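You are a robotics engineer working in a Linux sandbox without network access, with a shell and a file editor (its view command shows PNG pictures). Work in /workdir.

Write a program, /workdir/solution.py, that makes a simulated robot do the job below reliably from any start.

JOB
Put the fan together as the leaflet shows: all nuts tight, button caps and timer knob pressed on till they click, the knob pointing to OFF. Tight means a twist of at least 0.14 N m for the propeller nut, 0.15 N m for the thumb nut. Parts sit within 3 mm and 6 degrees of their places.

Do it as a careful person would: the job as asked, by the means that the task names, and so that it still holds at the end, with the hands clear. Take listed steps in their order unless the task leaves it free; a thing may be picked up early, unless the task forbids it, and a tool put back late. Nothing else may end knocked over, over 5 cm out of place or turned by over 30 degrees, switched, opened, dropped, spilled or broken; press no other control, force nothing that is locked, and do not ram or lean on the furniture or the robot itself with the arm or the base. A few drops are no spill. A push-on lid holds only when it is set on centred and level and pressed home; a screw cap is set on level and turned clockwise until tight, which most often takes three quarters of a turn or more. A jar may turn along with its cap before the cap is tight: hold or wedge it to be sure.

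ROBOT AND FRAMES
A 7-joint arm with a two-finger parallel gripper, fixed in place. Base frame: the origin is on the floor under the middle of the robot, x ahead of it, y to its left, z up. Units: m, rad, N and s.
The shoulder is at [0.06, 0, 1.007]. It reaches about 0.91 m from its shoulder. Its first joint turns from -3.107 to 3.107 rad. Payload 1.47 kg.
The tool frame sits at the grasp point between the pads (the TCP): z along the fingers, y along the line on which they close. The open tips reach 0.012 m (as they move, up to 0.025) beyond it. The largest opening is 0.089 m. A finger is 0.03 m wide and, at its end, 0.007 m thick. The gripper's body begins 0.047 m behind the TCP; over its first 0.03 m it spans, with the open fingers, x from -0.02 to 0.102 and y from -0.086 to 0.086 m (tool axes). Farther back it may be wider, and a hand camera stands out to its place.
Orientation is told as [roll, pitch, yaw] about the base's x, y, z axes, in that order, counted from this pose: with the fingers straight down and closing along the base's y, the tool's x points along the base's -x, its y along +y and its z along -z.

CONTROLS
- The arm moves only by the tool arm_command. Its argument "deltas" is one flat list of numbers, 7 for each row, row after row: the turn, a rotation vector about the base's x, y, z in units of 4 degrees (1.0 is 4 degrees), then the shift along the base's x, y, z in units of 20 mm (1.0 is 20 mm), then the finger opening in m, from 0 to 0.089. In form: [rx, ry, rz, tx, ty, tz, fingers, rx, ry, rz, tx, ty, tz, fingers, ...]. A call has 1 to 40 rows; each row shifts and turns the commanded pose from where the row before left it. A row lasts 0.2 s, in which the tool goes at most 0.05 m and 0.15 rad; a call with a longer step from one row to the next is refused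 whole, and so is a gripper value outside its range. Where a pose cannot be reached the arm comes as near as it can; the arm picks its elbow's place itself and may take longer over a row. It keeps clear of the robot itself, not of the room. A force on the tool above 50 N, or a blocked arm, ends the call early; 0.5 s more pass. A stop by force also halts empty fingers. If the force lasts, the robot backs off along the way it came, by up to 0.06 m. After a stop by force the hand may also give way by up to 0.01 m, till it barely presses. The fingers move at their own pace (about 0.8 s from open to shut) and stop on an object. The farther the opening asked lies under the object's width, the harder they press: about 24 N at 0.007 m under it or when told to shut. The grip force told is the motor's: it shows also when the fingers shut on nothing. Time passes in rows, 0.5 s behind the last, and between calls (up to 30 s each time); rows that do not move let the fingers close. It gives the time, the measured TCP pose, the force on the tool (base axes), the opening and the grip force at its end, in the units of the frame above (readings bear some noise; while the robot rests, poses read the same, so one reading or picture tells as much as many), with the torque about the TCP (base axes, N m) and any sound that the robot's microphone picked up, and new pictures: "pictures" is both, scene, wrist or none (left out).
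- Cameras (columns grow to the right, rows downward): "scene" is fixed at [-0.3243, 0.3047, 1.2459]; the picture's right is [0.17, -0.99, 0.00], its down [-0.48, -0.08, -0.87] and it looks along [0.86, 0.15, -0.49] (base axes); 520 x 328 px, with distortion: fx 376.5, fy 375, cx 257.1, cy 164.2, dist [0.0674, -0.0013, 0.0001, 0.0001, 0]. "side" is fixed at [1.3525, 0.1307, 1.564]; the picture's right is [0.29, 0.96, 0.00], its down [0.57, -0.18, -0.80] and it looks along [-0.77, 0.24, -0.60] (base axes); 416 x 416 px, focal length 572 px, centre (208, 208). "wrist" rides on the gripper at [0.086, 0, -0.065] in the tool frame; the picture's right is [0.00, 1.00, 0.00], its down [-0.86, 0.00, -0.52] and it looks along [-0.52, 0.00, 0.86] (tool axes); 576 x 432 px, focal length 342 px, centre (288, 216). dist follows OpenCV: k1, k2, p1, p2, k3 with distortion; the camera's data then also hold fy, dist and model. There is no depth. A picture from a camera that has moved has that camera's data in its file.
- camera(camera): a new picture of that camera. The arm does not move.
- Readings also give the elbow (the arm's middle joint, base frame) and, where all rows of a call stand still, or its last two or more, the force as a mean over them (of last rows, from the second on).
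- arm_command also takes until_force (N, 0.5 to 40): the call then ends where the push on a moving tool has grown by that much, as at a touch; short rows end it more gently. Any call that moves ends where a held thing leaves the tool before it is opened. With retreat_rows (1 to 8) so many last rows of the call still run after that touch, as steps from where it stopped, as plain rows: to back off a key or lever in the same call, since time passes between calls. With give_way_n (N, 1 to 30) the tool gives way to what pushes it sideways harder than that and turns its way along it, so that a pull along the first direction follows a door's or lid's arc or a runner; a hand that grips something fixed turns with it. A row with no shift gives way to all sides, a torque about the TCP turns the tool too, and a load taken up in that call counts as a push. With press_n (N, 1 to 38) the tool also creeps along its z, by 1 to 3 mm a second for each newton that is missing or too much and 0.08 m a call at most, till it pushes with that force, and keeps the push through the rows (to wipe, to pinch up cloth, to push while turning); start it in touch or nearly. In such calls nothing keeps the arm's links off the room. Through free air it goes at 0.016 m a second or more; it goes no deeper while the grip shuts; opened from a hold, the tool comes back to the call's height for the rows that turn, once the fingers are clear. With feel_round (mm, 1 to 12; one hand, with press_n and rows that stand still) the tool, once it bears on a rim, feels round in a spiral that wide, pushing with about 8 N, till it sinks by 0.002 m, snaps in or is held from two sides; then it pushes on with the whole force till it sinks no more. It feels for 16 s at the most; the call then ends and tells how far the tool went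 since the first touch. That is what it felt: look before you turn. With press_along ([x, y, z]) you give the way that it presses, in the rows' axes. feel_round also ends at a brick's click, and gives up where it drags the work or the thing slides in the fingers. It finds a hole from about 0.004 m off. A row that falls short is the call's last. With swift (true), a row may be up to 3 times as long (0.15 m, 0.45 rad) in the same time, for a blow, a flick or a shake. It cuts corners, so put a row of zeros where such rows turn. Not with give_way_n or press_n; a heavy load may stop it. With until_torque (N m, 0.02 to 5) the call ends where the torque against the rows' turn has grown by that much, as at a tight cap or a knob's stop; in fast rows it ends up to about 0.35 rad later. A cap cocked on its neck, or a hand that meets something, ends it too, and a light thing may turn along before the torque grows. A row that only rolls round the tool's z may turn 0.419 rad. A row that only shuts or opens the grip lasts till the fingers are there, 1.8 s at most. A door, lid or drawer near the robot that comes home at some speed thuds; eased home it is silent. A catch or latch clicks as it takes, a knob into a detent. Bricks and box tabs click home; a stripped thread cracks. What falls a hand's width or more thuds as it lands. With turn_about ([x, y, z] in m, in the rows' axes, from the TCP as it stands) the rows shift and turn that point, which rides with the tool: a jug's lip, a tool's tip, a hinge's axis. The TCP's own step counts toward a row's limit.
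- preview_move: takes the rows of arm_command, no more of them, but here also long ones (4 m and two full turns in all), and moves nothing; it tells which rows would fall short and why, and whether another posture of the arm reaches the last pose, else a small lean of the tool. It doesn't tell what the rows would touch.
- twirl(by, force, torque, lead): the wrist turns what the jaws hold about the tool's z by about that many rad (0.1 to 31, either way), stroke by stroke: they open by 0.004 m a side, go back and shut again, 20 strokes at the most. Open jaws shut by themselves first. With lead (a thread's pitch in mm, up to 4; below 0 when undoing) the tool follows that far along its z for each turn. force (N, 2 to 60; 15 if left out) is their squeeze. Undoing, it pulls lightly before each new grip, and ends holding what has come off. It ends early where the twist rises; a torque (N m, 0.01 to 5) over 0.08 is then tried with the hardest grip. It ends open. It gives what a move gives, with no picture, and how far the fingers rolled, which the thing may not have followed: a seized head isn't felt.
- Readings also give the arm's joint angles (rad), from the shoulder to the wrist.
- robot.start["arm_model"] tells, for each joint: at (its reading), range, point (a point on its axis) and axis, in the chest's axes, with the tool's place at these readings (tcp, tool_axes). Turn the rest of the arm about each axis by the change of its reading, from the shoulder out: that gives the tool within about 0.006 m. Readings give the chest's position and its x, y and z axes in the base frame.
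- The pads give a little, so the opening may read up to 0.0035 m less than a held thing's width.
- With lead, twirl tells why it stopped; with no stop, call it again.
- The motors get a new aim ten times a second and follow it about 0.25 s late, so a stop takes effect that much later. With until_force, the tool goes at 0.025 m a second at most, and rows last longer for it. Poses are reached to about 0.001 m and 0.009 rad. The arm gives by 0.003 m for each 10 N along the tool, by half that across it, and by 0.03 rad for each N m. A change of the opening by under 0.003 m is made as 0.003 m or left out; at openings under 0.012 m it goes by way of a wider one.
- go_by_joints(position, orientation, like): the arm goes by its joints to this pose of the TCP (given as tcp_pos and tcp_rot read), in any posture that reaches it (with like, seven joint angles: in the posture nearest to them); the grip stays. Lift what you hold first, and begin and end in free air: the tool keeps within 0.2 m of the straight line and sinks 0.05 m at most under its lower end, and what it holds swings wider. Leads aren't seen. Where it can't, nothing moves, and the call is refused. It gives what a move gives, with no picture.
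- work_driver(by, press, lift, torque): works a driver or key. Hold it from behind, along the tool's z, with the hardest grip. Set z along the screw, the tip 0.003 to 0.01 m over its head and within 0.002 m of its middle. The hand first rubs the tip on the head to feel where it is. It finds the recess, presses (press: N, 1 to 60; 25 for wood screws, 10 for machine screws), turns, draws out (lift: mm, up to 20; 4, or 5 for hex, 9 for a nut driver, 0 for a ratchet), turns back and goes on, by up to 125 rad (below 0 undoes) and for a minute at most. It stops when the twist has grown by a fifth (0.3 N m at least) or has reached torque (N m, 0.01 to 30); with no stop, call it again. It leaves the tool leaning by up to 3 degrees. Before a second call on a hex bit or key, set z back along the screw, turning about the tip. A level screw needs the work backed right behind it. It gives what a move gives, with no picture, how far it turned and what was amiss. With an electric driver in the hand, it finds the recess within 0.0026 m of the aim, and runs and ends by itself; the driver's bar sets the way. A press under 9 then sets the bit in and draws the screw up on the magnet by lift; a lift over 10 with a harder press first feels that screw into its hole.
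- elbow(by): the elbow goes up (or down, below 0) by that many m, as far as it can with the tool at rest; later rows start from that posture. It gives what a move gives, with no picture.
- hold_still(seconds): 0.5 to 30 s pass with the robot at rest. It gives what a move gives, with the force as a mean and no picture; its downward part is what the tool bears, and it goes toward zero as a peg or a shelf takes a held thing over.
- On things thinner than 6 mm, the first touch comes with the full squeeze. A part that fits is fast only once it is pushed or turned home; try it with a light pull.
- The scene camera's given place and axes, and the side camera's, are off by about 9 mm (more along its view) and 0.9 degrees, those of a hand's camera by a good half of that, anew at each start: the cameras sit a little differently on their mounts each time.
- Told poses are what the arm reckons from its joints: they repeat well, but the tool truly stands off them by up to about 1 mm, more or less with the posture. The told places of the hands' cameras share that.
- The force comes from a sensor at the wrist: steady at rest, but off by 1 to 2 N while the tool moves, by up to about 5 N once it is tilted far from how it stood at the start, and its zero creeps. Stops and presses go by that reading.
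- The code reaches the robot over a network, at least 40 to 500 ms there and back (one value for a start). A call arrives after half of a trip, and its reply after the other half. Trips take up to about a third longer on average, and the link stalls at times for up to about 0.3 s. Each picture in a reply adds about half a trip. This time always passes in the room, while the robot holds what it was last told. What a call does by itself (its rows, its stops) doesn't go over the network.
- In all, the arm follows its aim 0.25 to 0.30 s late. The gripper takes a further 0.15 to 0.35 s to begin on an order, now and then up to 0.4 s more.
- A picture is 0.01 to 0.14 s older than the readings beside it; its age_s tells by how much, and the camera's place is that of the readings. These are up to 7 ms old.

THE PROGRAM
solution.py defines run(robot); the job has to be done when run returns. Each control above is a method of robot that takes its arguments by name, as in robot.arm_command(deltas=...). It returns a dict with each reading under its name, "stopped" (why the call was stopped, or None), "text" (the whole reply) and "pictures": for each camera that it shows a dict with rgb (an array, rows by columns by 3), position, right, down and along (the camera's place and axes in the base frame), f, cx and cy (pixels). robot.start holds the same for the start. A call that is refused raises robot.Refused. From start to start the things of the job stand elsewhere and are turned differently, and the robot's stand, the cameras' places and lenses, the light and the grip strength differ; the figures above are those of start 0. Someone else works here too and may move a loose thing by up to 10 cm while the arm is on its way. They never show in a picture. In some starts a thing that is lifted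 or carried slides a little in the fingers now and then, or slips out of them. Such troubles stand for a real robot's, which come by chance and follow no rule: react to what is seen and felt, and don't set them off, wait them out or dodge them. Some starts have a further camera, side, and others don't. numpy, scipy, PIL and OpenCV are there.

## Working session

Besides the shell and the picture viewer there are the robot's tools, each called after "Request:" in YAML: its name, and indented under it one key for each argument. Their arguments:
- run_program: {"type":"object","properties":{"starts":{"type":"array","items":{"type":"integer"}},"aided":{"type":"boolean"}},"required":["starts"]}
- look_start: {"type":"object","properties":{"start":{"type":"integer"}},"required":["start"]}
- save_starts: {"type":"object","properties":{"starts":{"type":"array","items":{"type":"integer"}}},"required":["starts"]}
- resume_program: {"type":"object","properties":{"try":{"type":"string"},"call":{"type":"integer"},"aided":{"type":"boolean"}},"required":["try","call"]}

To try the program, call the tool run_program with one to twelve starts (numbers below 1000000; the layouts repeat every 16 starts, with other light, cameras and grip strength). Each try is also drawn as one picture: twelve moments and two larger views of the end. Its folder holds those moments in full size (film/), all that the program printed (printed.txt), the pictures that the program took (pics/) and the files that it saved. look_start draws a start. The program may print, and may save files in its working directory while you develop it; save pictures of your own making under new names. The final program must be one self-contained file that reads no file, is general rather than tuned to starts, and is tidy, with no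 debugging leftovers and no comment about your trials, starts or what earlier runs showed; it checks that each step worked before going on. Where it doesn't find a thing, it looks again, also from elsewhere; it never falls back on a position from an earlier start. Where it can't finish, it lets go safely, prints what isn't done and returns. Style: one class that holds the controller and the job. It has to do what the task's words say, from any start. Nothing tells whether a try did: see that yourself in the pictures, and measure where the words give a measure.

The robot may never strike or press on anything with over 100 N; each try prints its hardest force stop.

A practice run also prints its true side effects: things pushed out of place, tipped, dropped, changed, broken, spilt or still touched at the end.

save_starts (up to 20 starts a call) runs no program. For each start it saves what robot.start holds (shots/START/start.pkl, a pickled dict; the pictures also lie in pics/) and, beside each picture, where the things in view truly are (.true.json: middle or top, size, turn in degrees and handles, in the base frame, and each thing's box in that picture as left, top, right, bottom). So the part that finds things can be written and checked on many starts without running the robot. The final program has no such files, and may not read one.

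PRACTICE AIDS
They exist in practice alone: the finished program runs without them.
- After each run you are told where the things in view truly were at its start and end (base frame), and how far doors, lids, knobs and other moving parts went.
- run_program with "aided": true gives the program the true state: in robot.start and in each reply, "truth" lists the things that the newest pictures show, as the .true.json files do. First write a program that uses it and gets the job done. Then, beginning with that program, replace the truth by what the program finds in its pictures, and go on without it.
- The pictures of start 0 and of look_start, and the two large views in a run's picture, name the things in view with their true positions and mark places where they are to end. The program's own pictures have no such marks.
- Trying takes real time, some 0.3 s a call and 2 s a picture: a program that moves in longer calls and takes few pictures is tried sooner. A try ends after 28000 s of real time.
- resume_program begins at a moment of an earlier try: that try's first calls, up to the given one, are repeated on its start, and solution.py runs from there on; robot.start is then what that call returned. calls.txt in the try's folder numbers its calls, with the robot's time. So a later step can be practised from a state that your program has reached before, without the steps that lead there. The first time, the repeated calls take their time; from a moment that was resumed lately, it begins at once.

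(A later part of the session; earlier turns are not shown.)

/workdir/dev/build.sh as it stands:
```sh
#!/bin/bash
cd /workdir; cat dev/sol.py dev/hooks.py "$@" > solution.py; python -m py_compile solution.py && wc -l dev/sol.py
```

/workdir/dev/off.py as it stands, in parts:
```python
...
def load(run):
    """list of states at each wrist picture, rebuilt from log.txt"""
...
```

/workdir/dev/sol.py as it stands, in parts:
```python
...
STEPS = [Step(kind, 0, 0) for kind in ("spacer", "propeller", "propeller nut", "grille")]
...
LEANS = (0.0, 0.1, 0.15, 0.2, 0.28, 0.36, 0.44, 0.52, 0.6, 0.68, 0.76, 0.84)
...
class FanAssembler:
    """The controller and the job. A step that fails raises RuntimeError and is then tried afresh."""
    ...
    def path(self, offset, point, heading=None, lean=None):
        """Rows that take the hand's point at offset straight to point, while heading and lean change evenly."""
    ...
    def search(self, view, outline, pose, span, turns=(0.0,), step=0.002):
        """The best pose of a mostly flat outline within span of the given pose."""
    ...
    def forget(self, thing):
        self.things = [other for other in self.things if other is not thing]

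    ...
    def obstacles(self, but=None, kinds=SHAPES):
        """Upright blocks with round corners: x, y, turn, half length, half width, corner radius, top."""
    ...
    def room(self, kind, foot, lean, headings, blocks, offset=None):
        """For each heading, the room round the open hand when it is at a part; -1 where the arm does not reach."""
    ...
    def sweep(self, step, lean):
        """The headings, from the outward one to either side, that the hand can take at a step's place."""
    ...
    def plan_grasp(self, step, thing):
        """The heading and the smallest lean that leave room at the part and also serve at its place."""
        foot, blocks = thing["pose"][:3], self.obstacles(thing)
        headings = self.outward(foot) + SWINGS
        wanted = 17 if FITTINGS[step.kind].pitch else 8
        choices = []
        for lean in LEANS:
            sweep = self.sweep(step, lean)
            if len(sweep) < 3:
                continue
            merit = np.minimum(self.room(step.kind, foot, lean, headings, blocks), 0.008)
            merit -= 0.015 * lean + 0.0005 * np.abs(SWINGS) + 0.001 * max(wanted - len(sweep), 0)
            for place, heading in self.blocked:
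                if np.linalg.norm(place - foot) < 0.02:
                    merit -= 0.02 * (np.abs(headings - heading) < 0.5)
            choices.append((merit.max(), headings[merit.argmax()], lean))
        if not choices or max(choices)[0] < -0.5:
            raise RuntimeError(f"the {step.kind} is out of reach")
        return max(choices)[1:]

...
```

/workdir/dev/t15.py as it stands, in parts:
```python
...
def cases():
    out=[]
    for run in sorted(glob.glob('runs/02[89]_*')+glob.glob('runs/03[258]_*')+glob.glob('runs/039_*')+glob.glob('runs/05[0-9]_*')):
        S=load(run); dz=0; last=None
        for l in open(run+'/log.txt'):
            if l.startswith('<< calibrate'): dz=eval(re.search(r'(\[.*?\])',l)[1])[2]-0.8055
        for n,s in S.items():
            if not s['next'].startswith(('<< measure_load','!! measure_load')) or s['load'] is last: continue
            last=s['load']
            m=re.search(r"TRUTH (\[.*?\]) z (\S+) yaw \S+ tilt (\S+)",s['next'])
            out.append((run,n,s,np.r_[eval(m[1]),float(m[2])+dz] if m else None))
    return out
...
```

Request:
run_program:
  starts: [270,271,272,273,274,275,276,277,278,279,280,281]

```text
start 270: the program ran to its end; ended at 971 s after 374 calls; force stops 0; side effects: none; picture: runs/071_start270/film.png
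truly, at the start (base frame, m): shaft spacer middle [0.037, 0.296, 0.745], turned 15.0 degrees; orange propeller middle [0.653, 0.356, 0.75], turned 158.0 degrees; front grille middle [0.55, 0.563, 0.757], turned 0.0 degrees; propeller nut middle [0.11, 0.341, 0.748], turned -32.0 degrees; thumb nut middle [0.226, 0.382, 0.751], turned 115.0 degrees; thumb nut middle [0.133, 0.518, 0.751], turned 135.0 degrees; thumb nut middle [0.444, 0.328, 0.751], turned 53.0 degrees; thumb nut middle [0.499, 0.336, 0.751], turned -72.0 degrees; red button cap middle [0.15, 0.471, 0.747], turned 62.0 degrees; white button cap middle [0.355, 0.303, 0.747], turned 111.0 degrees; blue button cap middle [0.446, 0.394, 0.747], turned 69.0 degrees; timer knob middle [0.374, 0.371, 0.749], turned 151.0 degrees
truly, at the end (base frame, m): shaft spacer middle [0.286, 0.515, 0.773], turned -12.0 degrees; orange propeller middle [0.286, 0.513, 0.788], turned -167.0 degrees; front grille middle [0.286, 0.516, 0.823], turned 0.0 degrees; propeller nut middle [0.286, 0.516, 0.806], turned 121.0 degrees; thumb nut middle [0.215, 0.587, 0.821], turned -139.0 degrees; thumb nut middle [0.215, 0.445, 0.821], turned -134.0 degrees; thumb nut middle [0.357, 0.445, 0.821], turned 174.0 degrees; thumb nut middle [0.357, 0.587, 0.821], turned 60.0 degrees; red button cap middle [0.402, 0.518, 0.816], turned 120.0 degrees; white button cap middle [0.402, 0.483, 0.816], turned 143.0 degrees; blue button cap middle [0.402, 0.448, 0.816], turned -2.0 degrees; timer knob middle [0.402, 0.568, 0.818], turned 1.0 degrees; fan housing middle [0.314, 0.516, 0.781], turned 0.0 degrees; leaflet middle [0.385, 0.744, 0.873], turned 0.0 degrees; glass chimney middle [0.095, 0.58, 0.802], turned 0.0 degrees;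 smoke cap middle [0.09, 0.44, 0.754], turned 0.0 degrees

start 271: the program ran to its end; ended at 1168 s after 445 calls; force stops 0; side effects: none; picture: runs/071_start271/film.png
truly, at the start (base frame, m): shaft spacer middle [0.295, 0.426, 0.745], turned 27.0 degrees; orange propeller middle [0.628, 0.462, 0.75], turned -10.0 degrees; front grille middle [0.6, 0.663, 0.757], turned 0.0 degrees; propeller nut middle [0.345, 0.433, 0.748], turned 136.0 degrees; thumb nut middle [0.136, 0.41, 0.751], turned 161.0 degrees; thumb nut middle [0.439, 0.484, 0.751], turned 98.0 degrees; thumb nut middle [0.153, 0.462, 0.751], turned -155.0 degrees; thumb nut middle [0.291, 0.484, 0.751], turned 23.0 degrees; red button cap middle [0.207, 0.438, 0.747], turned 96.0 degrees; white button cap middle [0.246, 0.437, 0.747], turned -113.0 degrees; blue button cap middle [0.377, 0.483, 0.747], turned 97.0 degrees; timer knob middle [0.5, 0.431, 0.749], turned 32.0 degrees; filler cap middle [0.095, 0.46, 0.748], turned 0.0 degrees; cork seal middle [0.025, 0.46, 0.744], turned 0.0 degrees; burner collar middle [-0.065, 0.46, 0.753], turned 0.0 degrees; smoke cap middle [0.14, 0.54, 0.754], turned 0.0 degrees
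truly, at the end (base frame, m): shaft spacer middle [0.332, 0.613, 0.773], turned 55.0 degrees; orange propeller middle [0.331, 0.615, 0.788], turned 17.0 degrees; front grille middle [0.332, 0.613, 0.823], turned 0.0 degrees; propeller nut middle [0.332, 0.613, 0.806], turned -43.0 degrees; thumb nut middle [0.26, 0.683, 0.821], turned 172.0 degrees; thumb nut middle [0.402, 0.684, 0.821], turned 116.0 degrees; thumb nut middle [0.403, 0.542, 0.821], turned -80.0 degrees; thumb nut middle [0.261, 0.541, 0.821], turned 126.0 degrees; red button cap middle [0.448, 0.615, 0.816], turned 93.0 degrees; white button cap middle [0.448, 0.58, 0.816], turned -68.0 degrees; blue button cap middle [0.448, 0.545, 0.816], turned -18.0 degrees; timer knob middle [0.447, 0.665, 0.818], turned -1.0 degrees; fan housing middle [0.359, 0.613, 0.781], turned 0.0 degrees; leaflet middle [0.449, 0.849, 0.873], turned 1.0 degrees; glass chimney middle [0.145, 0.68, 0.802], turned 0.0 degrees; smoke cap middle [0.14, 0.54, 0.754], turned 0.0 degrees
the place of the red cap is out of reach

start 272: the program ran to its end; ended at 969 s after 408 calls; force stops 0; side effects: none; picture: runs/071_start272/film.png
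truly, at the start (base frame, m): shaft spacer middle [0.297, 0.386, 0.745], turned 95.0 degrees; orange propeller middle [0.645, 0.419, 0.75], turned 39.0 degrees; front grille middle [0.55, 0.613, 0.757], turned 0.0 degrees; propeller nut middle [0.393, 0.44, 0.748], turned -11.0 degrees; thumb nut middle [0.141, 0.345, 0.751], turned -76.0 degrees; thumb nut middle [0.112, 0.423, 0.751], turned -170.0 degrees; thumb nut middle [0.336, 0.437, 0.751], turned 101.0 degrees; thumb nut middle [0.193, 0.384, 0.751], turned 174.0 degrees; red button cap middle [0.257, 0.37, 0.747], turned -173.0 degrees; white button cap middle [0.144, 0.483, 0.747], turned 65.0 degrees; blue button cap middle [0.469, 0.465, 0.747], turned 134.0 degrees; timer knob middle [0.438, 0.382, 0.749], turned 83.0 degrees; fan housing middle [0.313, 0.565, 0.781], turned 0.0 degrees; smoke cap middle [0.09, 0.49, 0.754], turned 0.0 degrees; glass chimney middle [0.095, 0.63, 0.802], turned 0.0 degrees; filler cap middle [0.045, 0.41, 0.748], turned 0.0 degrees
truly, at the end (base frame, m): shaft spacer middle [0.285, 0.564, 0.773], turned 104.0 degrees; orange propeller middle [0.284, 0.565, 0.788], turned 72.0 degrees; front grille middle [0.286, 0.564, 0.823], turned 0.0 degrees; propeller nut middle [0.285, 0.564, 0.806], turned 142.0 degrees; thumb nut middle [0.214, 0.635, 0.821], turned 22.0 degrees; thumb nut middle [0.356, 0.635, 0.821], turned -100.0 degrees; thumb nut middle [0.214, 0.493, 0.821], turned -161.0 degrees; thumb nut middle [0.356, 0.493, 0.821], turned -85.0 degrees; red button cap middle [0.401, 0.566, 0.816], turned -159.0 degrees; white button cap middle [0.401, 0.531, 0.816], turned -8.0 degrees; blue button cap middle [0.401, 0.496, 0.816], turned -156.0 degrees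; timer knob middle [0.401, 0.616, 0.818], turned 0.0 degrees; fan housing middle [0.313, 0.564, 0.781], turned 0.0 degrees; leaflet middle [0.384, 0.795, 0.873], turned 0.0 degrees; glass chimney middle [0.095, 0.63, 0.802], turned 0.0 degrees; smoke cap middle [0.09, 0.49, 0.754], turned 0.0 degrees

start 273: the program ran to its end; ended at 1234 s after 471 calls; force stops 0; side effects: none; picture: runs/071_start273/film.png
truly, at the start (base frame, m): shaft spacer middle [0.262, 0.456, 0.745], turned -172.0 degrees; orange propeller middle [0.638, 0.484, 0.75], turned -105.0 degrees; front grille middle [0.554, 0.686, 0.757], turned 2.0 degrees; propeller nut middle [0.093, 0.481, 0.748], turned -150.0 degrees; thumb nut middle [0.509, 0.467, 0.751], turned -148.0 degrees; thumb nut middle [0.139, 0.65, 0.751], turned 141.0 degrees; thumb nut middle [0.355, 0.439, 0.751], turned 80.0 degrees; thumb nut middle [0.169, 0.508, 0.751], turned -109.0 degrees; red button cap middle [0.283, 0.537, 0.747], turned 9.0 degrees; white button cap middle [0.468, 0.556, 0.747], turned 17.0 degrees; blue button cap middle [0.15, 0.583, 0.747], turned 166.0 degrees; timer knob middle [0.397, 0.514, 0.749], turned -111.0 degrees; fan housing middle [0.313, 0.665, 0.781], turned 0.0 degrees; filler cap middle [0.045, 0.51, 0.748], turned 0.0 degrees; smoke cap middle [0.09, 0.59, 0.754], turned 0.0 degrees; cork seal middle [-0.025, 0.51, 0.744], turned 0.0 degrees
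truly, at the end (base frame, m): shaft spacer middle [0.285, 0.662, 0.773], turned -168.0 degrees; orange propeller middle [0.288, 0.662, 0.788], turned -73.0 degrees; front grille middle [0.284, 0.661, 0.823], turned 1.0 degrees; propeller nut middle [0.285, 0.662, 0.806], turned -145.0 degrees; thumb nut middle [0.355, 0.733, 0.821], turned -116.0 degrees; thumb nut middle [0.357, 0.591, 0.821], turned 135.0 degrees; thumb nut middle [0.213, 0.732, 0.821], turned 112.0 degrees; thumb nut middle [0.215, 0.59, 0.821], turned -6.0 degrees; red button cap middle [0.401, 0.665, 0.816], turned -1.0 degrees; white button cap middle [0.401, 0.63, 0.816], turned -4.0 degrees; blue button cap middle [0.402, 0.595, 0.816], turned 167.0 degrees; timer knob middle [0.4, 0.715, 0.818], turned 1.0 degrees; fan housing middle [0.313, 0.662, 0.781], turned 1.0 degrees; leaflet middle [0.385, 0.894, 0.873], turned 0.0 degrees; glass chimney middle [0.095, 0.73, 0.802], turned 0.0 degrees; smoke cap middle [0.09, 0.59, 0.754], turned 0.0 degrees
stopped in row 1: the held thing left the tool; the commanded pose is now the measured one

start 274: the program ran to its end; ended at 1001 s after 387 calls; force stops 0; side effects: none; picture: runs/071_start274/film.png
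truly, at the start (base frame, m): shaft spacer middle [0.06, 0.371, 0.745], turned 87.0 degrees; orange propeller middle [0.542, 0.419, 0.75], turned 80.0 degrees; front grille middle [0.5, 0.613, 0.757], turned 0.0 degrees; propeller nut middle [0.054, 0.422, 0.748], turned 26.0 degrees; thumb nut middle [0.152, 0.342, 0.751], turned -89.0 degrees; thumb nut middle [0.107, 0.505, 0.751], turned 101.0 degrees; thumb nut middle [0.126, 0.424, 0.751], turned 158.0 degrees; thumb nut middle [0.227, 0.364, 0.751], turned -6.0 degrees; red button cap middle [0.418, 0.424, 0.747], turned 156.0 degrees; white button cap middle [0.433, 0.49, 0.747], turned 14.0 degrees; blue button cap middle [0.259, 0.425, 0.747], turned 22.0 degrees; timer knob middle [0.398, 0.374, 0.749], turned 71.0 degrees; fan housing middle [0.263, 0.565, 0.781], turned 0.0 degrees
truly, at the end (base frame, m): shaft spacer middle [0.236, 0.566, 0.773], turned 69.0 degrees; orange propeller middle [0.233, 0.565, 0.788], turned 112.0 degrees; front grille middle [0.236, 0.566, 0.823], turned 0.0 degrees; propeller nut middle [0.236, 0.566, 0.806], turned 174.0 degrees; thumb nut middle [0.307, 0.495, 0.821], turned -1.0 degrees; thumb nut middle [0.307, 0.637, 0.821], turned 106.0 degrees; thumb nut middle [0.165, 0.495, 0.821], turned -103.0 degrees; thumb nut middle [0.165, 0.637, 0.821], turned 117.0 degrees; red button cap middle [0.352, 0.568, 0.816], turned 179.0 degrees; white button cap middle [0.352, 0.533, 0.816], turned 58.0 degrees; blue button cap middle [0.352, 0.498, 0.816], turned -18.0 degrees; timer knob middle [0.352, 0.618, 0.818], turned 0.0 degrees; fan housing middle [0.264, 0.566, 0.781], turned 0.0 degrees; leaflet middle [0.335, 0.794, 0.873], turned 0.0 degrees; glass chimney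 middle [0.045, 0.63, 0.802], turned 0.0 degrees; smoke cap middle [0.04, 0.49, 0.754], turned 0.0 degrees

start 275: the program ran to its end; ended at 975 s after 399 calls; force stops 0; side effects: none; picture: runs/071_start275/film.png
truly, at the start (base frame, m): shaft spacer middle [0.355, 0.431, 0.745], turned -101.0 degrees; orange propeller middle [0.633, 0.423, 0.75], turned -28.0 degrees; front grille middle [0.55, 0.613, 0.757], turned 0.0 degrees; propeller nut middle [0.247, 0.431, 0.748], turned 151.0 degrees; thumb nut middle [0.405, 0.388, 0.751], turned 177.0 degrees; thumb nut middle [0.308, 0.436, 0.751], turned 79.0 degrees; thumb nut middle [0.177, 0.411, 0.751], turned -118.0 degrees; thumb nut middle [0.11, 0.428, 0.751], turned -155.0 degrees; red button cap middle [0.292, 0.378, 0.747], turned 9.0 degrees; white button cap middle [0.465, 0.345, 0.747], turned 119.0 degrees; blue button cap middle [0.252, 0.382, 0.747], turned 78.0 degrees; timer knob middle [0.496, 0.415, 0.749], turned 18.0 degrees; smoke cap middle [0.09, 0.49, 0.754], turned 0.0 degrees; filler cap middle [0.045, 0.41, 0.748], turned 0.0 degrees; glass chimney middle [0.095, 0.63, 0.802], turned 0.0 degrees; cork seal middle [-0.025, 0.41, 0.744], turned 0.0 degrees
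truly, at the end (base frame, m): shaft spacer middle [0.284, 0.566, 0.773], turned -112.0 degrees; orange propeller middle [0.284, 0.567, 0.788], turned 1.0 degrees; front grille middle [0.283, 0.566, 0.823], turned -1.0 degrees; propeller nut middle [0.283, 0.565, 0.806], turned -42.0 degrees; thumb nut middle [0.356, 0.635, 0.821], turned -62.0 degrees; thumb nut middle [0.211, 0.496, 0.821], turned 176.0 degrees; thumb nut middle [0.353, 0.493, 0.821], turned -44.0 degrees; thumb nut middle [0.214, 0.638, 0.821], turned -72.0 degrees; red button cap middle [0.399, 0.565, 0.816], turned 20.0 degrees; white button cap middle [0.399, 0.53, 0.816], turned 152.0 degrees; blue button cap middle [0.398, 0.495, 0.816], turned 75.0 degrees; timer knob middle [0.4, 0.615, 0.818], turned -1.0 degrees; fan housing middle [0.311, 0.565, 0.781], turned -1.0 degrees; leaflet middle [0.383, 0.795, 0.873], turned 0.0 degrees; glass chimney middle [0.095, 0.63, 0.802], turned 0.0 degrees; smoke cap middle [0.09, 0.49, 0.754], turned 0.0 degrees

start 276: the program ran to its end; ended at 1048 s after 401 calls; force stops 0; side effects: none; picture: runs/071_start276/film.png
truly, at the start (base frame, m): shaft spacer middle [0.275, 0.415, 0.745], turned -131.0 degrees; orange propeller middle [0.573, 0.472, 0.75], turned 93.0 degrees; front grille middle [0.5, 0.663, 0.757], turned 0.0 degrees; propeller nut middle [0.353, 0.472, 0.748], turned 16.0 degrees; thumb nut middle [0.103, 0.602, 0.751], turned -130.0 degrees; thumb nut middle [0.048, 0.431, 0.751], turned -150.0 degrees; thumb nut middle [0.264, 0.47, 0.751], turned -19.0 degrees; thumb nut middle [0.123, 0.417, 0.751], turned 62.0 degrees; red button cap middle [0.2, 0.421, 0.747], turned 169.0 degrees;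 white button cap middle [0.406, 0.391, 0.747], turned -161.0 degrees; blue button cap middle [0.158, 0.475, 0.747], turned 10.0 degrees; timer knob middle [0.448, 0.465, 0.749], turned 139.0 degrees
truly, at the end (base frame, m): shaft spacer middle [0.234, 0.614, 0.773], turned -138.0 degrees; orange propeller middle [0.232, 0.613, 0.788], turned 124.0 degrees; front grille middle [0.234, 0.614, 0.823], turned 0.0 degrees; propeller nut middle [0.234, 0.613, 0.806], turned -160.0 degrees; thumb nut middle [0.305, 0.684, 0.821], turned 144.0 degrees; thumb nut middle [0.305, 0.542, 0.821], turned -83.0 degrees; thumb nut middle [0.163, 0.542, 0.821], turned 99.0 degrees; thumb nut middle [0.163, 0.684, 0.821], turned 164.0 degrees; red button cap middle [0.35, 0.615, 0.816], turned 177.0 degrees; white button cap middle [0.35, 0.58, 0.816], turned -134.0 degrees; blue button cap middle [0.35, 0.545, 0.816], turned 49.0 degrees; timer knob middle [0.35, 0.665, 0.818], turned -1.0 degrees; fan housing middle [0.262, 0.613, 0.781], turned 0.0 degrees; leaflet middle [0.335, 0.844, 0.873], turned 0.0 degrees; glass chimney middle [0.045, 0.68, 0.802], turned 0.0 degrees; smoke cap middle [0.04, 0.54, 0.754], turned 0.0 degrees

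start 277: the program ran to its end; ended at 1109 s after 393 calls; force stops 0; side effects: none; picture: runs/071_start277/film.png
truly, at the start (base frame, m): shaft spacer middle [0.456, 0.408, 0.745], turned -2.0 degrees; orange propeller middle [0.66, 0.403, 0.75], turned -80.0 degrees; front grille middle [0.615, 0.591, 0.757], turned 3.0 degrees; propeller nut middle [0.259, 0.371, 0.748], turned 14.0 degrees; thumb nut middle [0.151, 0.436, 0.751], turned 107.0 degrees; thumb nut middle [0.32, 0.36, 0.751], turned -86.0 degrees; thumb nut middle [0.52, 0.367, 0.751], turned -50.0 degrees; thumb nut middle [0.213, 0.372, 0.751], turned 172.0 degrees; red button cap middle [0.537, 0.423, 0.747], turned 114.0 degrees; white button cap middle [0.207, 0.51, 0.747], turned 84.0 degrees; blue button cap middle [0.279, 0.422, 0.747], turned 118.0 degrees; timer knob middle [0.363, 0.426, 0.749], turned 52.0 degrees; smoke cap middle [0.14, 0.49, 0.754], turned 0.0 degrees; filler cap middle [0.095, 0.41, 0.748], turned 0.0 degrees; glass chimney middle [0.145, 0.63, 0.802], turned 0.0 degrees; fan housing middle [0.363, 0.565, 0.781], turned 0.0 degrees
truly, at the end (base frame, m): shaft spacer middle [0.335, 0.566, 0.773], turned 17.0 degrees; orange propeller middle [0.337, 0.566, 0.788], turned -50.0 degrees; front grille middle [0.335, 0.566, 0.823], turned 0.0 degrees; propeller nut middle [0.335, 0.565, 0.806], turned -151.0 degrees; thumb nut middle [0.406, 0.494, 0.821], turned -179.0 degrees; thumb nut middle [0.406, 0.636, 0.821], turned -50.0 degrees; thumb nut middle [0.264, 0.495, 0.821], turned 86.0 degrees; thumb nut middle [0.264, 0.637, 0.821], turned -77.0 degrees; red button cap middle [0.451, 0.567, 0.816], turned 149.0 degrees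; white button cap middle [0.451, 0.532, 0.816], turned -2.0 degrees; blue button cap middle [0.451, 0.497, 0.816], turned 68.0 degrees; timer knob middle [0.451, 0.617, 0.818], turned -1.0 degrees; fan housing middle [0.362, 0.565, 0.781], turned 0.0 degrees; leaflet middle [0.435, 0.794, 0.873], turned 0.0 degrees; glass chimney middle [0.145, 0.63, 0.802], turned 0.0 degrees; smoke cap middle [0.14, 0.49, 0.754], turned 0.0 degrees

start 278: the program ran to its end; ended at 981 s after 375 calls; force stops 0; side effects: none; picture: runs/071_start278/film.png
truly, at the start (base frame, m): shaft spacer middle [0.137, 0.401, 0.745], turned 101.0 degrees; orange propeller middle [0.572, 0.403, 0.75], turned 165.0 degrees; front grille middle [0.5, 0.613, 0.757], turned 0.0 degrees; propeller nut middle [0.274, 0.368, 0.748], turned 6.0 degrees; thumb nut middle [0.298, 0.424, 0.751], turned 11.0 degrees; thumb nut middle [0.172, 0.444, 0.751], turned -7.0 degrees; thumb nut middle [0.448, 0.492, 0.751], turned -12.0 degrees; thumb nut middle [0.242, 0.416, 0.751], turned 114.0 degrees; red button cap middle [0.321, 0.349, 0.747], turned 169.0 degrees; white button cap middle [0.11, 0.545, 0.747], turned 156.0 degrees; blue button cap middle [0.086, 0.49, 0.747], turned -91.0 degrees; timer knob middle [0.383, 0.346, 0.749], turned 111.0 degrees; fan housing middle [0.263, 0.565, 0.781], turned 0.0 degrees
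truly, at the end (base frame, m): shaft spacer middle [0.234, 0.566, 0.773], turned 95.0 degrees; orange propeller middle [0.234, 0.564, 0.788], turned -162.0 degrees; front grille middle [0.233, 0.566, 0.823], turned 0.0 degrees; propeller nut middle [0.234, 0.566, 0.806], turned -175.0 degrees; thumb nut middle [0.305, 0.494, 0.821], turned 112.0 degrees; thumb nut middle [0.305, 0.636, 0.821], turned 82.0 degrees; thumb nut middle [0.163, 0.637, 0.821], turned 112.0 degrees; thumb nut middle [0.163, 0.495, 0.821], turned -132.0 degrees; red button cap middle [0.35, 0.567, 0.816], turned -170.0 degrees; white button cap middle [0.35, 0.532, 0.816], turned 58.0 degrees; blue button cap middle [0.35, 0.497, 0.816], turned -92.0 degrees; timer knob middle [0.35, 0.617, 0.818], turned 0.0 degrees; fan housing middle [0.261, 0.566, 0.781], turned 0.0 degrees; leaflet middle [0.335, 0.794, 0.873], turned 0.0 degrees; glass chimney middle [0.045, 0.63, 0.802], turned 0.0 degrees; smoke cap middle [0.04, 0.49, 0.754], turned 0.0 degrees

start 279: the program ran to its end; ended at 1154 s after 395 calls; force stops 0; side effects: none; picture: runs/071_start279/film.png
truly, at the start (base frame, m): shaft spacer middle [0.192, 0.488, 0.745], turned 169.0 degrees; orange propeller middle [0.63, 0.429, 0.75], turned 1.0 degrees; front grille middle [0.595, 0.606, 0.757], turned -3.0 degrees; propeller nut middle [0.474, 0.362, 0.748], turned 142.0 degrees; thumb nut middle [0.227, 0.353, 0.751], turned 170.0 degrees; thumb nut middle [0.267, 0.415, 0.751], turned 71.0 degrees; thumb nut middle [0.378, 0.375, 0.751], turned 13.0 degrees; thumb nut middle [0.327, 0.344, 0.751], turned -41.0 degrees; red button cap middle [0.394, 0.425, 0.747], turned 150.0 degrees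; white button cap middle [0.624, 0.335, 0.747], turned 107.0 degrees; blue button cap middle [0.182, 0.388, 0.747], turned -56.0 degrees; timer knob middle [0.513, 0.431, 0.749], turned 115.0 degrees; smoke cap middle [0.14, 0.49, 0.754], turned 0.0 degrees; glass chimney middle [0.145, 0.63, 0.802], turned 0.0 degrees; filler cap middle [0.095, 0.41, 0.748], turned 0.0 degrees; cork seal middle [0.025, 0.41, 0.744], turned 0.0 degrees
truly, at the end (base frame, m): shaft spacer middle [0.335, 0.566, 0.773], turned -162.0 degrees; orange propeller middle [0.334, 0.568, 0.788], turned 29.0 degrees; front grille middle [0.335, 0.567, 0.823], turned 0.0 degrees; propeller nut middle [0.335, 0.566, 0.806], turned -28.0 degrees; thumb nut middle [0.264, 0.637, 0.821], turned -81.0 degrees; thumb nut middle [0.405, 0.495, 0.821], turned 161.0 degrees; thumb nut middle [0.263, 0.495, 0.821], turned 136.0 degrees; thumb nut middle [0.406, 0.637, 0.821], turned -15.0 degrees; red button cap middle [0.451, 0.568, 0.816], turned 108.0 degrees; white button cap middle [0.451, 0.533, 0.816], turned 152.0 degrees; blue button cap middle [0.45, 0.498, 0.816], turned -116.0 degrees; timer knob middle [0.451, 0.618, 0.818], turned 0.0 degrees; fan housing middle [0.362, 0.566, 0.781], turned 0.0 degrees; leaflet middle [0.435, 0.794, 0.873], turned 0.0 degrees; glass chimney middle [0.145, 0.63, 0.802], turned 0.0 degrees; smoke cap middle [0.14, 0.49, 0.754], turned 0.0 degrees

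start 280: the program ran to its end; ended at 1132 s after 431 calls; force stops 0; side effects: none; picture: runs/071_start280/film.png
truly, at the start (base frame, m): shaft spacer middle [0.429, 0.429, 0.745], turned -5.0 degrees; orange propeller middle [0.65, 0.478, 0.75], turned -74.0 degrees; front grille middle [0.6, 0.663, 0.757], turned 0.0 degrees; propeller nut middle [0.525, 0.457, 0.748], turned -4.0 degrees; thumb nut middle [0.314, 0.409, 0.751], turned -10.0 degrees; thumb nut middle [0.198, 0.561, 0.751], turned 35.0 degrees; thumb nut middle [0.357, 0.436, 0.751], turned 178.0 degrees; thumb nut middle [0.286, 0.458, 0.751], turned -85.0 degrees; red button cap middle [0.235, 0.453, 0.747], turned 84.0 degrees; white button cap middle [0.48, 0.468, 0.747], turned -71.0 degrees; blue button cap middle [0.354, 0.486, 0.747], turned 35.0 degrees; timer knob middle [0.408, 0.485, 0.749], turned 84.0 degrees; filler cap middle [0.095, 0.46, 0.748], turned 0.0 degrees; smoke cap middle [0.14, 0.54, 0.754], turned 0.0 degrees; cork seal middle [0.025, 0.46, 0.744], turned 0.0 degrees; burner collar middle [-0.065, 0.46, 0.753], turned 0.0 degrees
truly, at the end (base frame, m): shaft spacer middle [0.336, 0.614, 0.773], turned 9.0 degrees; orange propeller middle [0.337, 0.615, 0.788], turned -47.0 degrees; front grille middle [0.336, 0.614, 0.823], turned 0.0 degrees; propeller nut middle [0.336, 0.614, 0.806], turned -158.0 degrees; thumb nut middle [0.407, 0.543, 0.821], turned 88.0 degrees; thumb nut middle [0.265, 0.543, 0.821], turned 177.0 degrees; thumb nut middle [0.407, 0.685, 0.821], turned -155.0 degrees; thumb nut middle [0.265, 0.685, 0.821], turned -54.0 degrees; red button cap middle [0.452, 0.615, 0.816], turned 83.0 degrees; white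 button cap middle [0.452, 0.58, 0.816], turned -49.0 degrees; blue button cap middle [0.452, 0.545, 0.816], turned 129.0 degrees; timer knob middle [0.452, 0.665, 0.818], turned 1.0 degrees; fan housing middle [0.363, 0.614, 0.781], turned 0.0 degrees; leaflet middle [0.435, 0.844, 0.873], turned 0.0 degrees; glass chimney middle [0.145, 0.68, 0.802], turned 0.0 degrees; smoke cap middle [0.14, 0.54, 0.754], turned 0.0 degrees

start 281: the program ran to its end; ended at 999 s after 405 calls; force stops 0; side effects: none; picture: runs/071_start281/film.png
truly, at the start (base frame, m): shaft spacer middle [0.218, 0.362, 0.745], turned -21.0 degrees; orange propeller middle [0.501, 0.382, 0.75], turned 0.0 degrees; front grille middle [0.523, 0.557, 0.757], turned 3.0 degrees; propeller nut middle [0.357, 0.316, 0.748], turned -84.0 degrees; thumb nut middle [0.032, 0.494, 0.751], turned -72.0 degrees; thumb nut middle [0.255, 0.317, 0.751], turned -15.0 degrees; thumb nut middle [0.098, 0.391, 0.751], turned -65.0 degrees; thumb nut middle [0.316, 0.363, 0.751], turned 173.0 degrees; red button cap middle [0.063, 0.324, 0.747], turned 130.0 degrees; white button cap middle [0.613, 0.421, 0.747], turned 59.0 degrees; blue button cap middle [0.403, 0.373, 0.747], turned 70.0 degrees; timer knob middle [0.123, 0.303, 0.749], turned -69.0 degrees; fan housing middle [0.263, 0.515, 0.781], turned 0.0 degrees; glass chimney middle [0.045, 0.58, 0.802], turned 0.0 degrees; smoke cap middle [0.04, 0.44, 0.754], turned 0.0 degrees; leaflet middle [0.335, 0.744, 0.873], turned 0.0 degrees
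truly, at the end (base frame, m): shaft spacer middle [0.236, 0.516, 0.773], turned -16.0 degrees; orange propeller middle [0.235, 0.519, 0.788], turned 30.0 degrees; front grille middle [0.236, 0.517, 0.823], turned 0.0 degrees; propeller nut middle [0.236, 0.516, 0.806], turned 123.0 degrees; thumb nut middle [0.165, 0.587, 0.821], turned -35.0 degrees; thumb nut middle [0.164, 0.445, 0.821], turned 103.0 degrees; thumb nut middle [0.306, 0.445, 0.821], turned 13.0 degrees; thumb nut middle [0.307, 0.587, 0.821], turned -76.0 degrees; red button cap middle [0.352, 0.518, 0.816], turned 117.0 degrees; white button cap middle [0.352, 0.483, 0.816], turned 84.0 degrees; blue button cap middle [0.351, 0.448, 0.816], turned 28.0 degrees; timer knob middle [0.352, 0.568, 0.818], turned 0.0 degrees; fan housing middle [0.263, 0.516, 0.781], turned 0.0 degrees; leaflet middle [0.335, 0.744, 0.873], turned 0.0 degrees; glass chimney middle [0.045, 0.58, 0.802], turned 0.0 degrees; smoke cap middle [0.04, 0.44, 0.754], turned 0.0 degrees
```

```bash
cd /workdir && python - <<'E'
import glob,json
for s in range(300,400):
    if s%16 in (15,10):
        for f in glob.glob(f'shots/{s}/pics/*.true.json'):
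            d=json.load(open(f)); L=d if isinstance(d,list) else d.get('things',d)
            for t in L:
                if 'leaflet' in t['name'] and t['centre'][0]>0.2: print(s,s%16,t['centre'],t['yaw']); break
            else: continue
            break
E
for d in runs/071_*; do echo "== $d: $(cat $d/printed.txt | tr '\n' '|')"; done
python - <<'E'
import cv2, numpy as np, glob, os
def sheet(run,sel,out,cols=6,size=(288,216)):
    fs=sorted([f for f in glob.glob(f'/workdir/runs/{run}/pics/*wrist.png')],key=lambda f:int(os.path.basename(f).split('_')[0]))
    ims=[]
    for f in fs[sel]:
        im=cv2.resize(cv2.imread(f),size,interpolation=cv2.INTER_AREA); cv2.putText(im,os.path.basename(f)[:3],(2,14),0,0.5,(0,255,255),1); ims.append(im)
    ims+=[ims[0]*0]*(-len(ims)%cols)
    cv2.imwrite(out,np.vstack([np.hstack(ims[i:i+cols]) for i in range(0,len(ims),cols)]))
sheet('071_start271',slice(-24,None),'/workdir/tmp/m271.png')
sheet('071_start273',slice(12,None),'/workdir/tmp/m273.png',9,(192,144))
E
```

```text
== runs/071_start270: 
== runs/071_start271: the place of the red cap is out of reach|
== runs/071_start272: 
== runs/071_start273: stopped in row 1: the held thing left the tool; the commanded pose is now the measured one|
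== runs/071_start274: 
== runs/071_start275: 
== runs/071_start276: 
== runs/071_start277: 
== runs/071_start278: 
== runs/071_start279: 
== runs/071_start280: 
== runs/071_start281: 
```

View /workdir/tmp/m271.png

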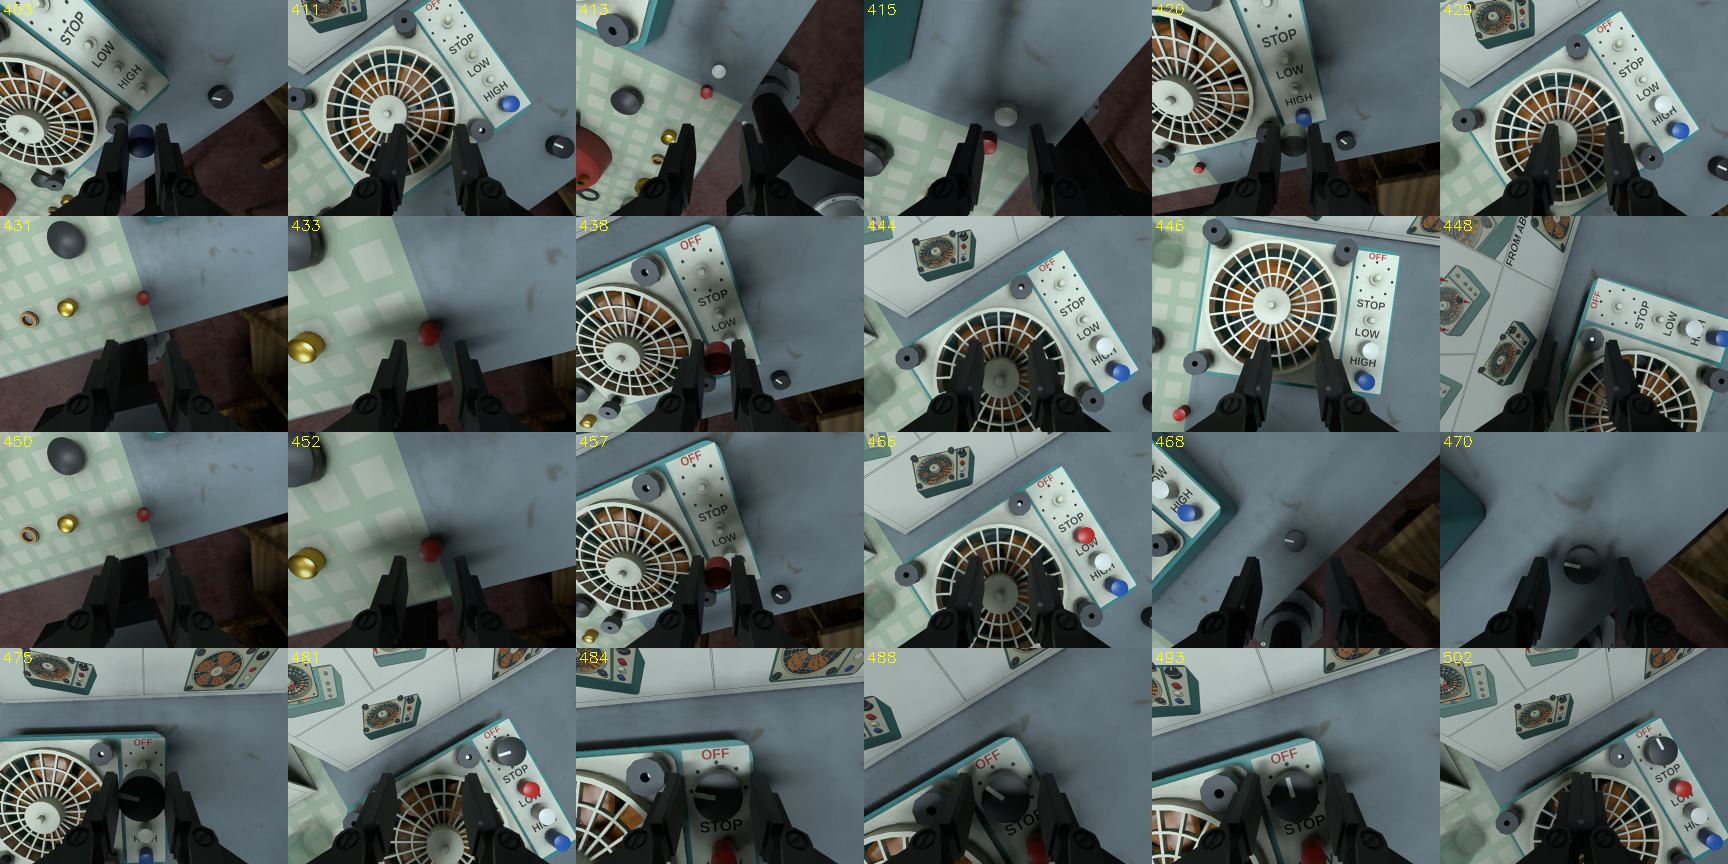

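View /workdir/tmp/m273.png

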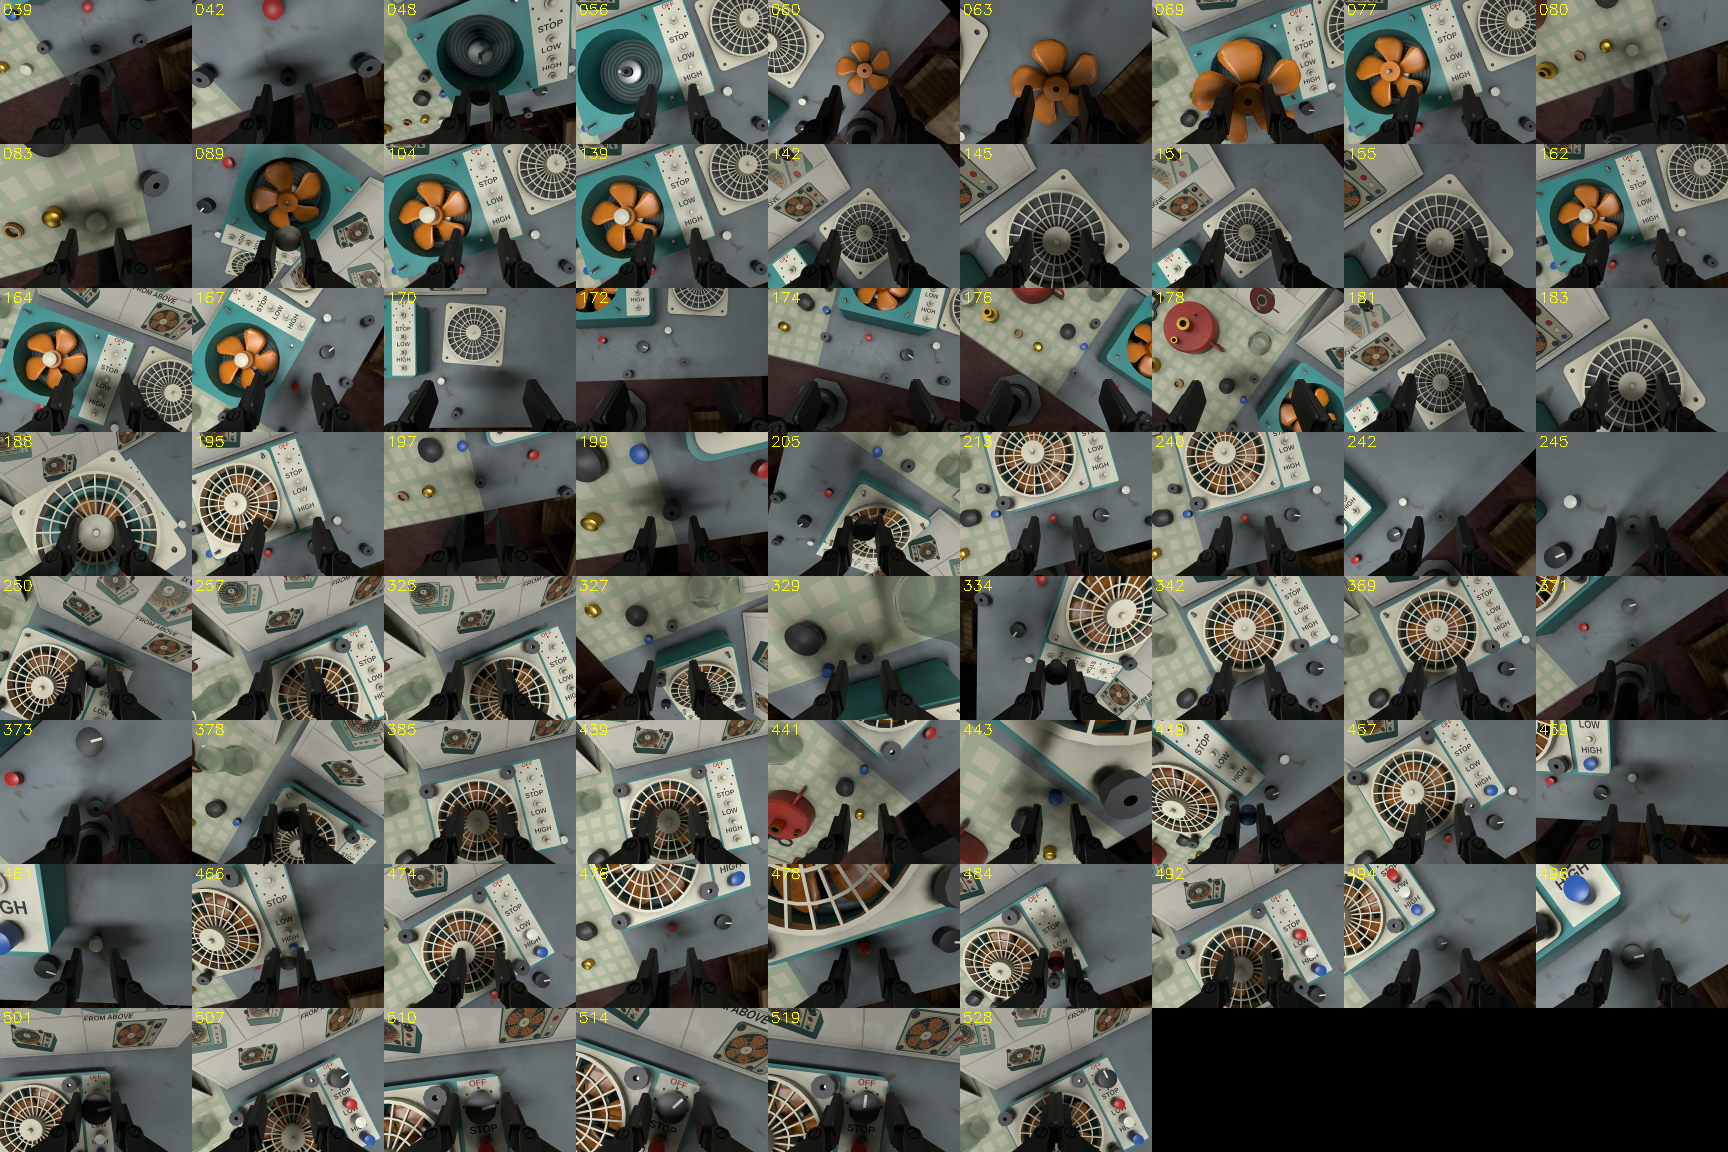

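```bash
cd /workdir && cat > dev/t26.py <<'E'
from off import *
A=FanAssembler(R)
for hx,hy in [(0.185,0.615),(0.235,0.515),(0.235,0.565),(0.235,0.615),(0.285,0.515),(0.285,0.565),(0.285,0.615),(0.285,0.665),(0.335,0.565),(0.335,0.615),(0.332,0.613)]:
    A.housing=np.array([hx,hy,0.8055,0]); out=[]
    for i,st in enumerate(STEPS):
        A.done=STEPS[:i]
        first=[l for l in LEANS if len(A.sweep(st,l))>=3][0]
        m=next((d for d in np.arange(0.01,0.12,0.01) if not len(A.sweep(st,first-d))),0.12)
        out.append(f'{first:.2f}/{m*100:.0f}')
    print(hx,hy,*out)
E
python dev/t26.py; ls shots | tr '\n' ' ' | cut -c1-200; grep -l leaflet shots/303/pics/*.true.json shots/319/pics/*.true.json shots/335/pics/*.true.json shots/351/pics/*.true.json shots/367/pics/*.true.json 2>/dev/null; grep -h -o "leaflet[^}]*" shots/3{03,19,35,51,67,83}/pics/*.true.json | head
```

```text
0.185 0.615 0.00/12 0.00/12 0.00/12 0.00/12 0.00/12 0.10/6 0.00/12 0.00/12 0.00/12 0.00/12 0.00/12 0.10/9
0.235 0.515 0.00/12 0.00/12 0.00/12 0.00/12 0.00/12 0.00/12 0.00/12 0.00/12 0.00/12 0.00/12 0.00/12 0.00/12
0.235 0.565 0.00/12 0.00/12 0.00/12 0.00/12 0.00/12 0.00/12 0.00/12 0.00/12 0.00/12 0.00/12 0.00/12 0.00/12
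0.235 0.615 0.00/12 0.00/12 0.00/12 0.00/12 0.00/12 0.10/1 0.00/12 0.00/12 0.00/12 0.00/12 0.00/12 0.10/2
0.285 0.515 0.00/12 0.00/12 0.00/12 0.00/12 0.00/12 0.00/12 0.00/12 0.00/12 0.00/12 0.00/12 0.00/12 0.00/12
0.285 0.565 0.00/12 0.00/12 0.00/12 0.00/12 0.00/12 0.00/12 0.00/12 0.00/12 0.00/12 0.00/12 0.00/12 0.10/10
0.285 0.615 0.00/12 0.00/12 0.00/12 0.00/12 0.00/12 0.20/4 0.00/12 0.10/10 0.00/12 0.00/12 0.10/10 0.20/3
0.285 0.665 0.00/12 0.00/12 0.00/12 0.10/10 0.00/12 0.36/1 0.00/12 0.20/2 0.00/12 0.10/5 0.20/3 0.36/2
0.335 0.565 0.00/12 0.00/12 0.00/12 0.00/12 0.00/12 0.10/2 0.00/12 0.00/12 0.00/12 0.00/12 0.00/12 0.15/6
0.335 0.615 0.00/12 0.00/12 0.00/12 0.00/12 0.00/12 0.28/3 0.00/12 0.10/6 0.00/12 0.00/12 0.10/1 0.28/2
0.332 0.613 0.00/12 0.00/12 0.00/12 0.00/12 0.00/12 0.28/5 0.00/12 0.10/7 0.00/12 0.00/12 0.10/2 0.28/3
0 1 10 11 12 13 14 15 2 207 243 3 300 301 302 303 304 305 306 307 308 309 310 311 312 313 314 315 316 317 318 319 320 321 322 323 324 325 326 327 328 329 330 331 332 333 334 335 336 337 338 339 340 34
```

```bash
cd /workdir && python - <<'E'
s=open('dev/sol.py').read()
a='''        """The heading and the smallest lean that leave room at the part and also serve at its place."""
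'''
b='''        """The heading and the smallest lean that leave room at the part and also serve at its place,
        if possible even when the part tips a little in the fingers."""
'''
assert a in s; s=s.replace(a,b)
a='''            for place, heading in self.blocked:
'''
b='''            merit -= 0.003 * any(not len(self.sweep(step, lean + tilt)) for tilt in (-0.06, 0.06))
            for place, heading in self.blocked:
'''
assert a in s; s=s.replace(a,b)
open('dev/sol.py','w').write(s)
E
cat > dev/t27.py <<'E'
from off import *
import sol_071, time
# plans of the old and new planner on the surveyed things of logged runs
seen=set(); n=ch=0
for run in sorted(glob.glob('runs/0[56]*/log.txt'))[::-1]:
    k=int(run.split('start')[1].split('/')[0])%16
    L=open(run).read().split('\n')
    sv=[l for l in L if l.startswith('<< survey')]; cal=[l for l in L if l.startswith('<< calibrate')]
    if k in seen or not sv or not cal: continue
    seen.add(k)
    things=[dict(kind=a,pose=np.r_[b,0.74,0],score=c) for a,b,c in eval(sv[0][sv[0].index('[('):])]
    H=np.array(eval(re.search(r'\[.*?\]',cal[0])[0])); out=[]
    As=[sol_071.FanAssembler(R),FanAssembler(R)]
    for A in As: A.housing=H; A.things=list(things)
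    for i,st in enumerate(STEPS):
        c=[t for t in As[0].things if t['kind']==st.kind]
        if not c: continue
        th=max(c,key=lambda t:t['score']); P=[]
        for A,SS in zip(As,(sol_071.STEPS,STEPS)):
            A.done=SS[:i]; t=time.time(); h,l=A.plan_grasp(SS[i],th); dt=time.time()-t
            P.append((round(h,2),l,round(A.room(st.kind,th['pose'][:3],l,[h],A.obstacles(th))[0]*1000,1),len(A.sweep(SS[i],l)),len(A.sweep(SS[i],l-0.06)),round(dt,2))); A.forget(th)
        n+=1
        if P[0][:2]!=P[1][:2] or not P[1][4]: ch+=1; print(k,st.kind,i,[[float(x) for x in p] for p in P])
print(sorted(seen),n,ch)
E
python dev/t27.py
```

```text
1 white cap 9 [[1.64, 0.1, 10.4, 14.0, 0.0, 0.13], [1.64, 0.15, 12.6, 16.0, 13.0, 0.25]]
1 red cap 10 [[1.18, 0.2, 11.4, 11.0, 0.0, 0.12], [1.18, 0.28, 11.0, 13.0, 13.0, 0.21]]
15 thumb nut 7 [[1.39, 0.1, 16.7, 21.0, 0.0, 0.14], [1.39, 0.15, 16.4, 25.0, 19.0, 0.26]]
15 red cap 10 [[1.25, 0.15, 18.0, 13.0, 0.0, 0.13], [1.25, 0.2, 23.4, 21.0, 12.0, 0.24]]
4 thumb nut 5 [[1.6, 0.15, 11.7, 17.0, 0.0, 0.14], [1.6, 0.2, 11.5, 21.0, 17.0, 0.25]]
8 thumb nut 7 [[1.11, 0.1, 9.2, 19.0, 0.0, 0.14], [1.11, 0.15, 9.6, 23.0, 17.0, 0.27]]
8 red cap 10 [[1.2, 0.15, 16.0, 13.0, 0.0, 0.13], [1.2, 0.2, 19.8, 21.0, 12.0, 0.24]]
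[0, 1, 2, 3, 4, 5, 6, 7, 8, 9, 10, 11, 12, 13, 14, 15] 192 7
```

```bash
cd /workdir && cp dev/sol.py solution.py && cp dev/sol.py dev/sol_072.py && awk 'length>120' solution.py | wc -l
```

```text
0
```

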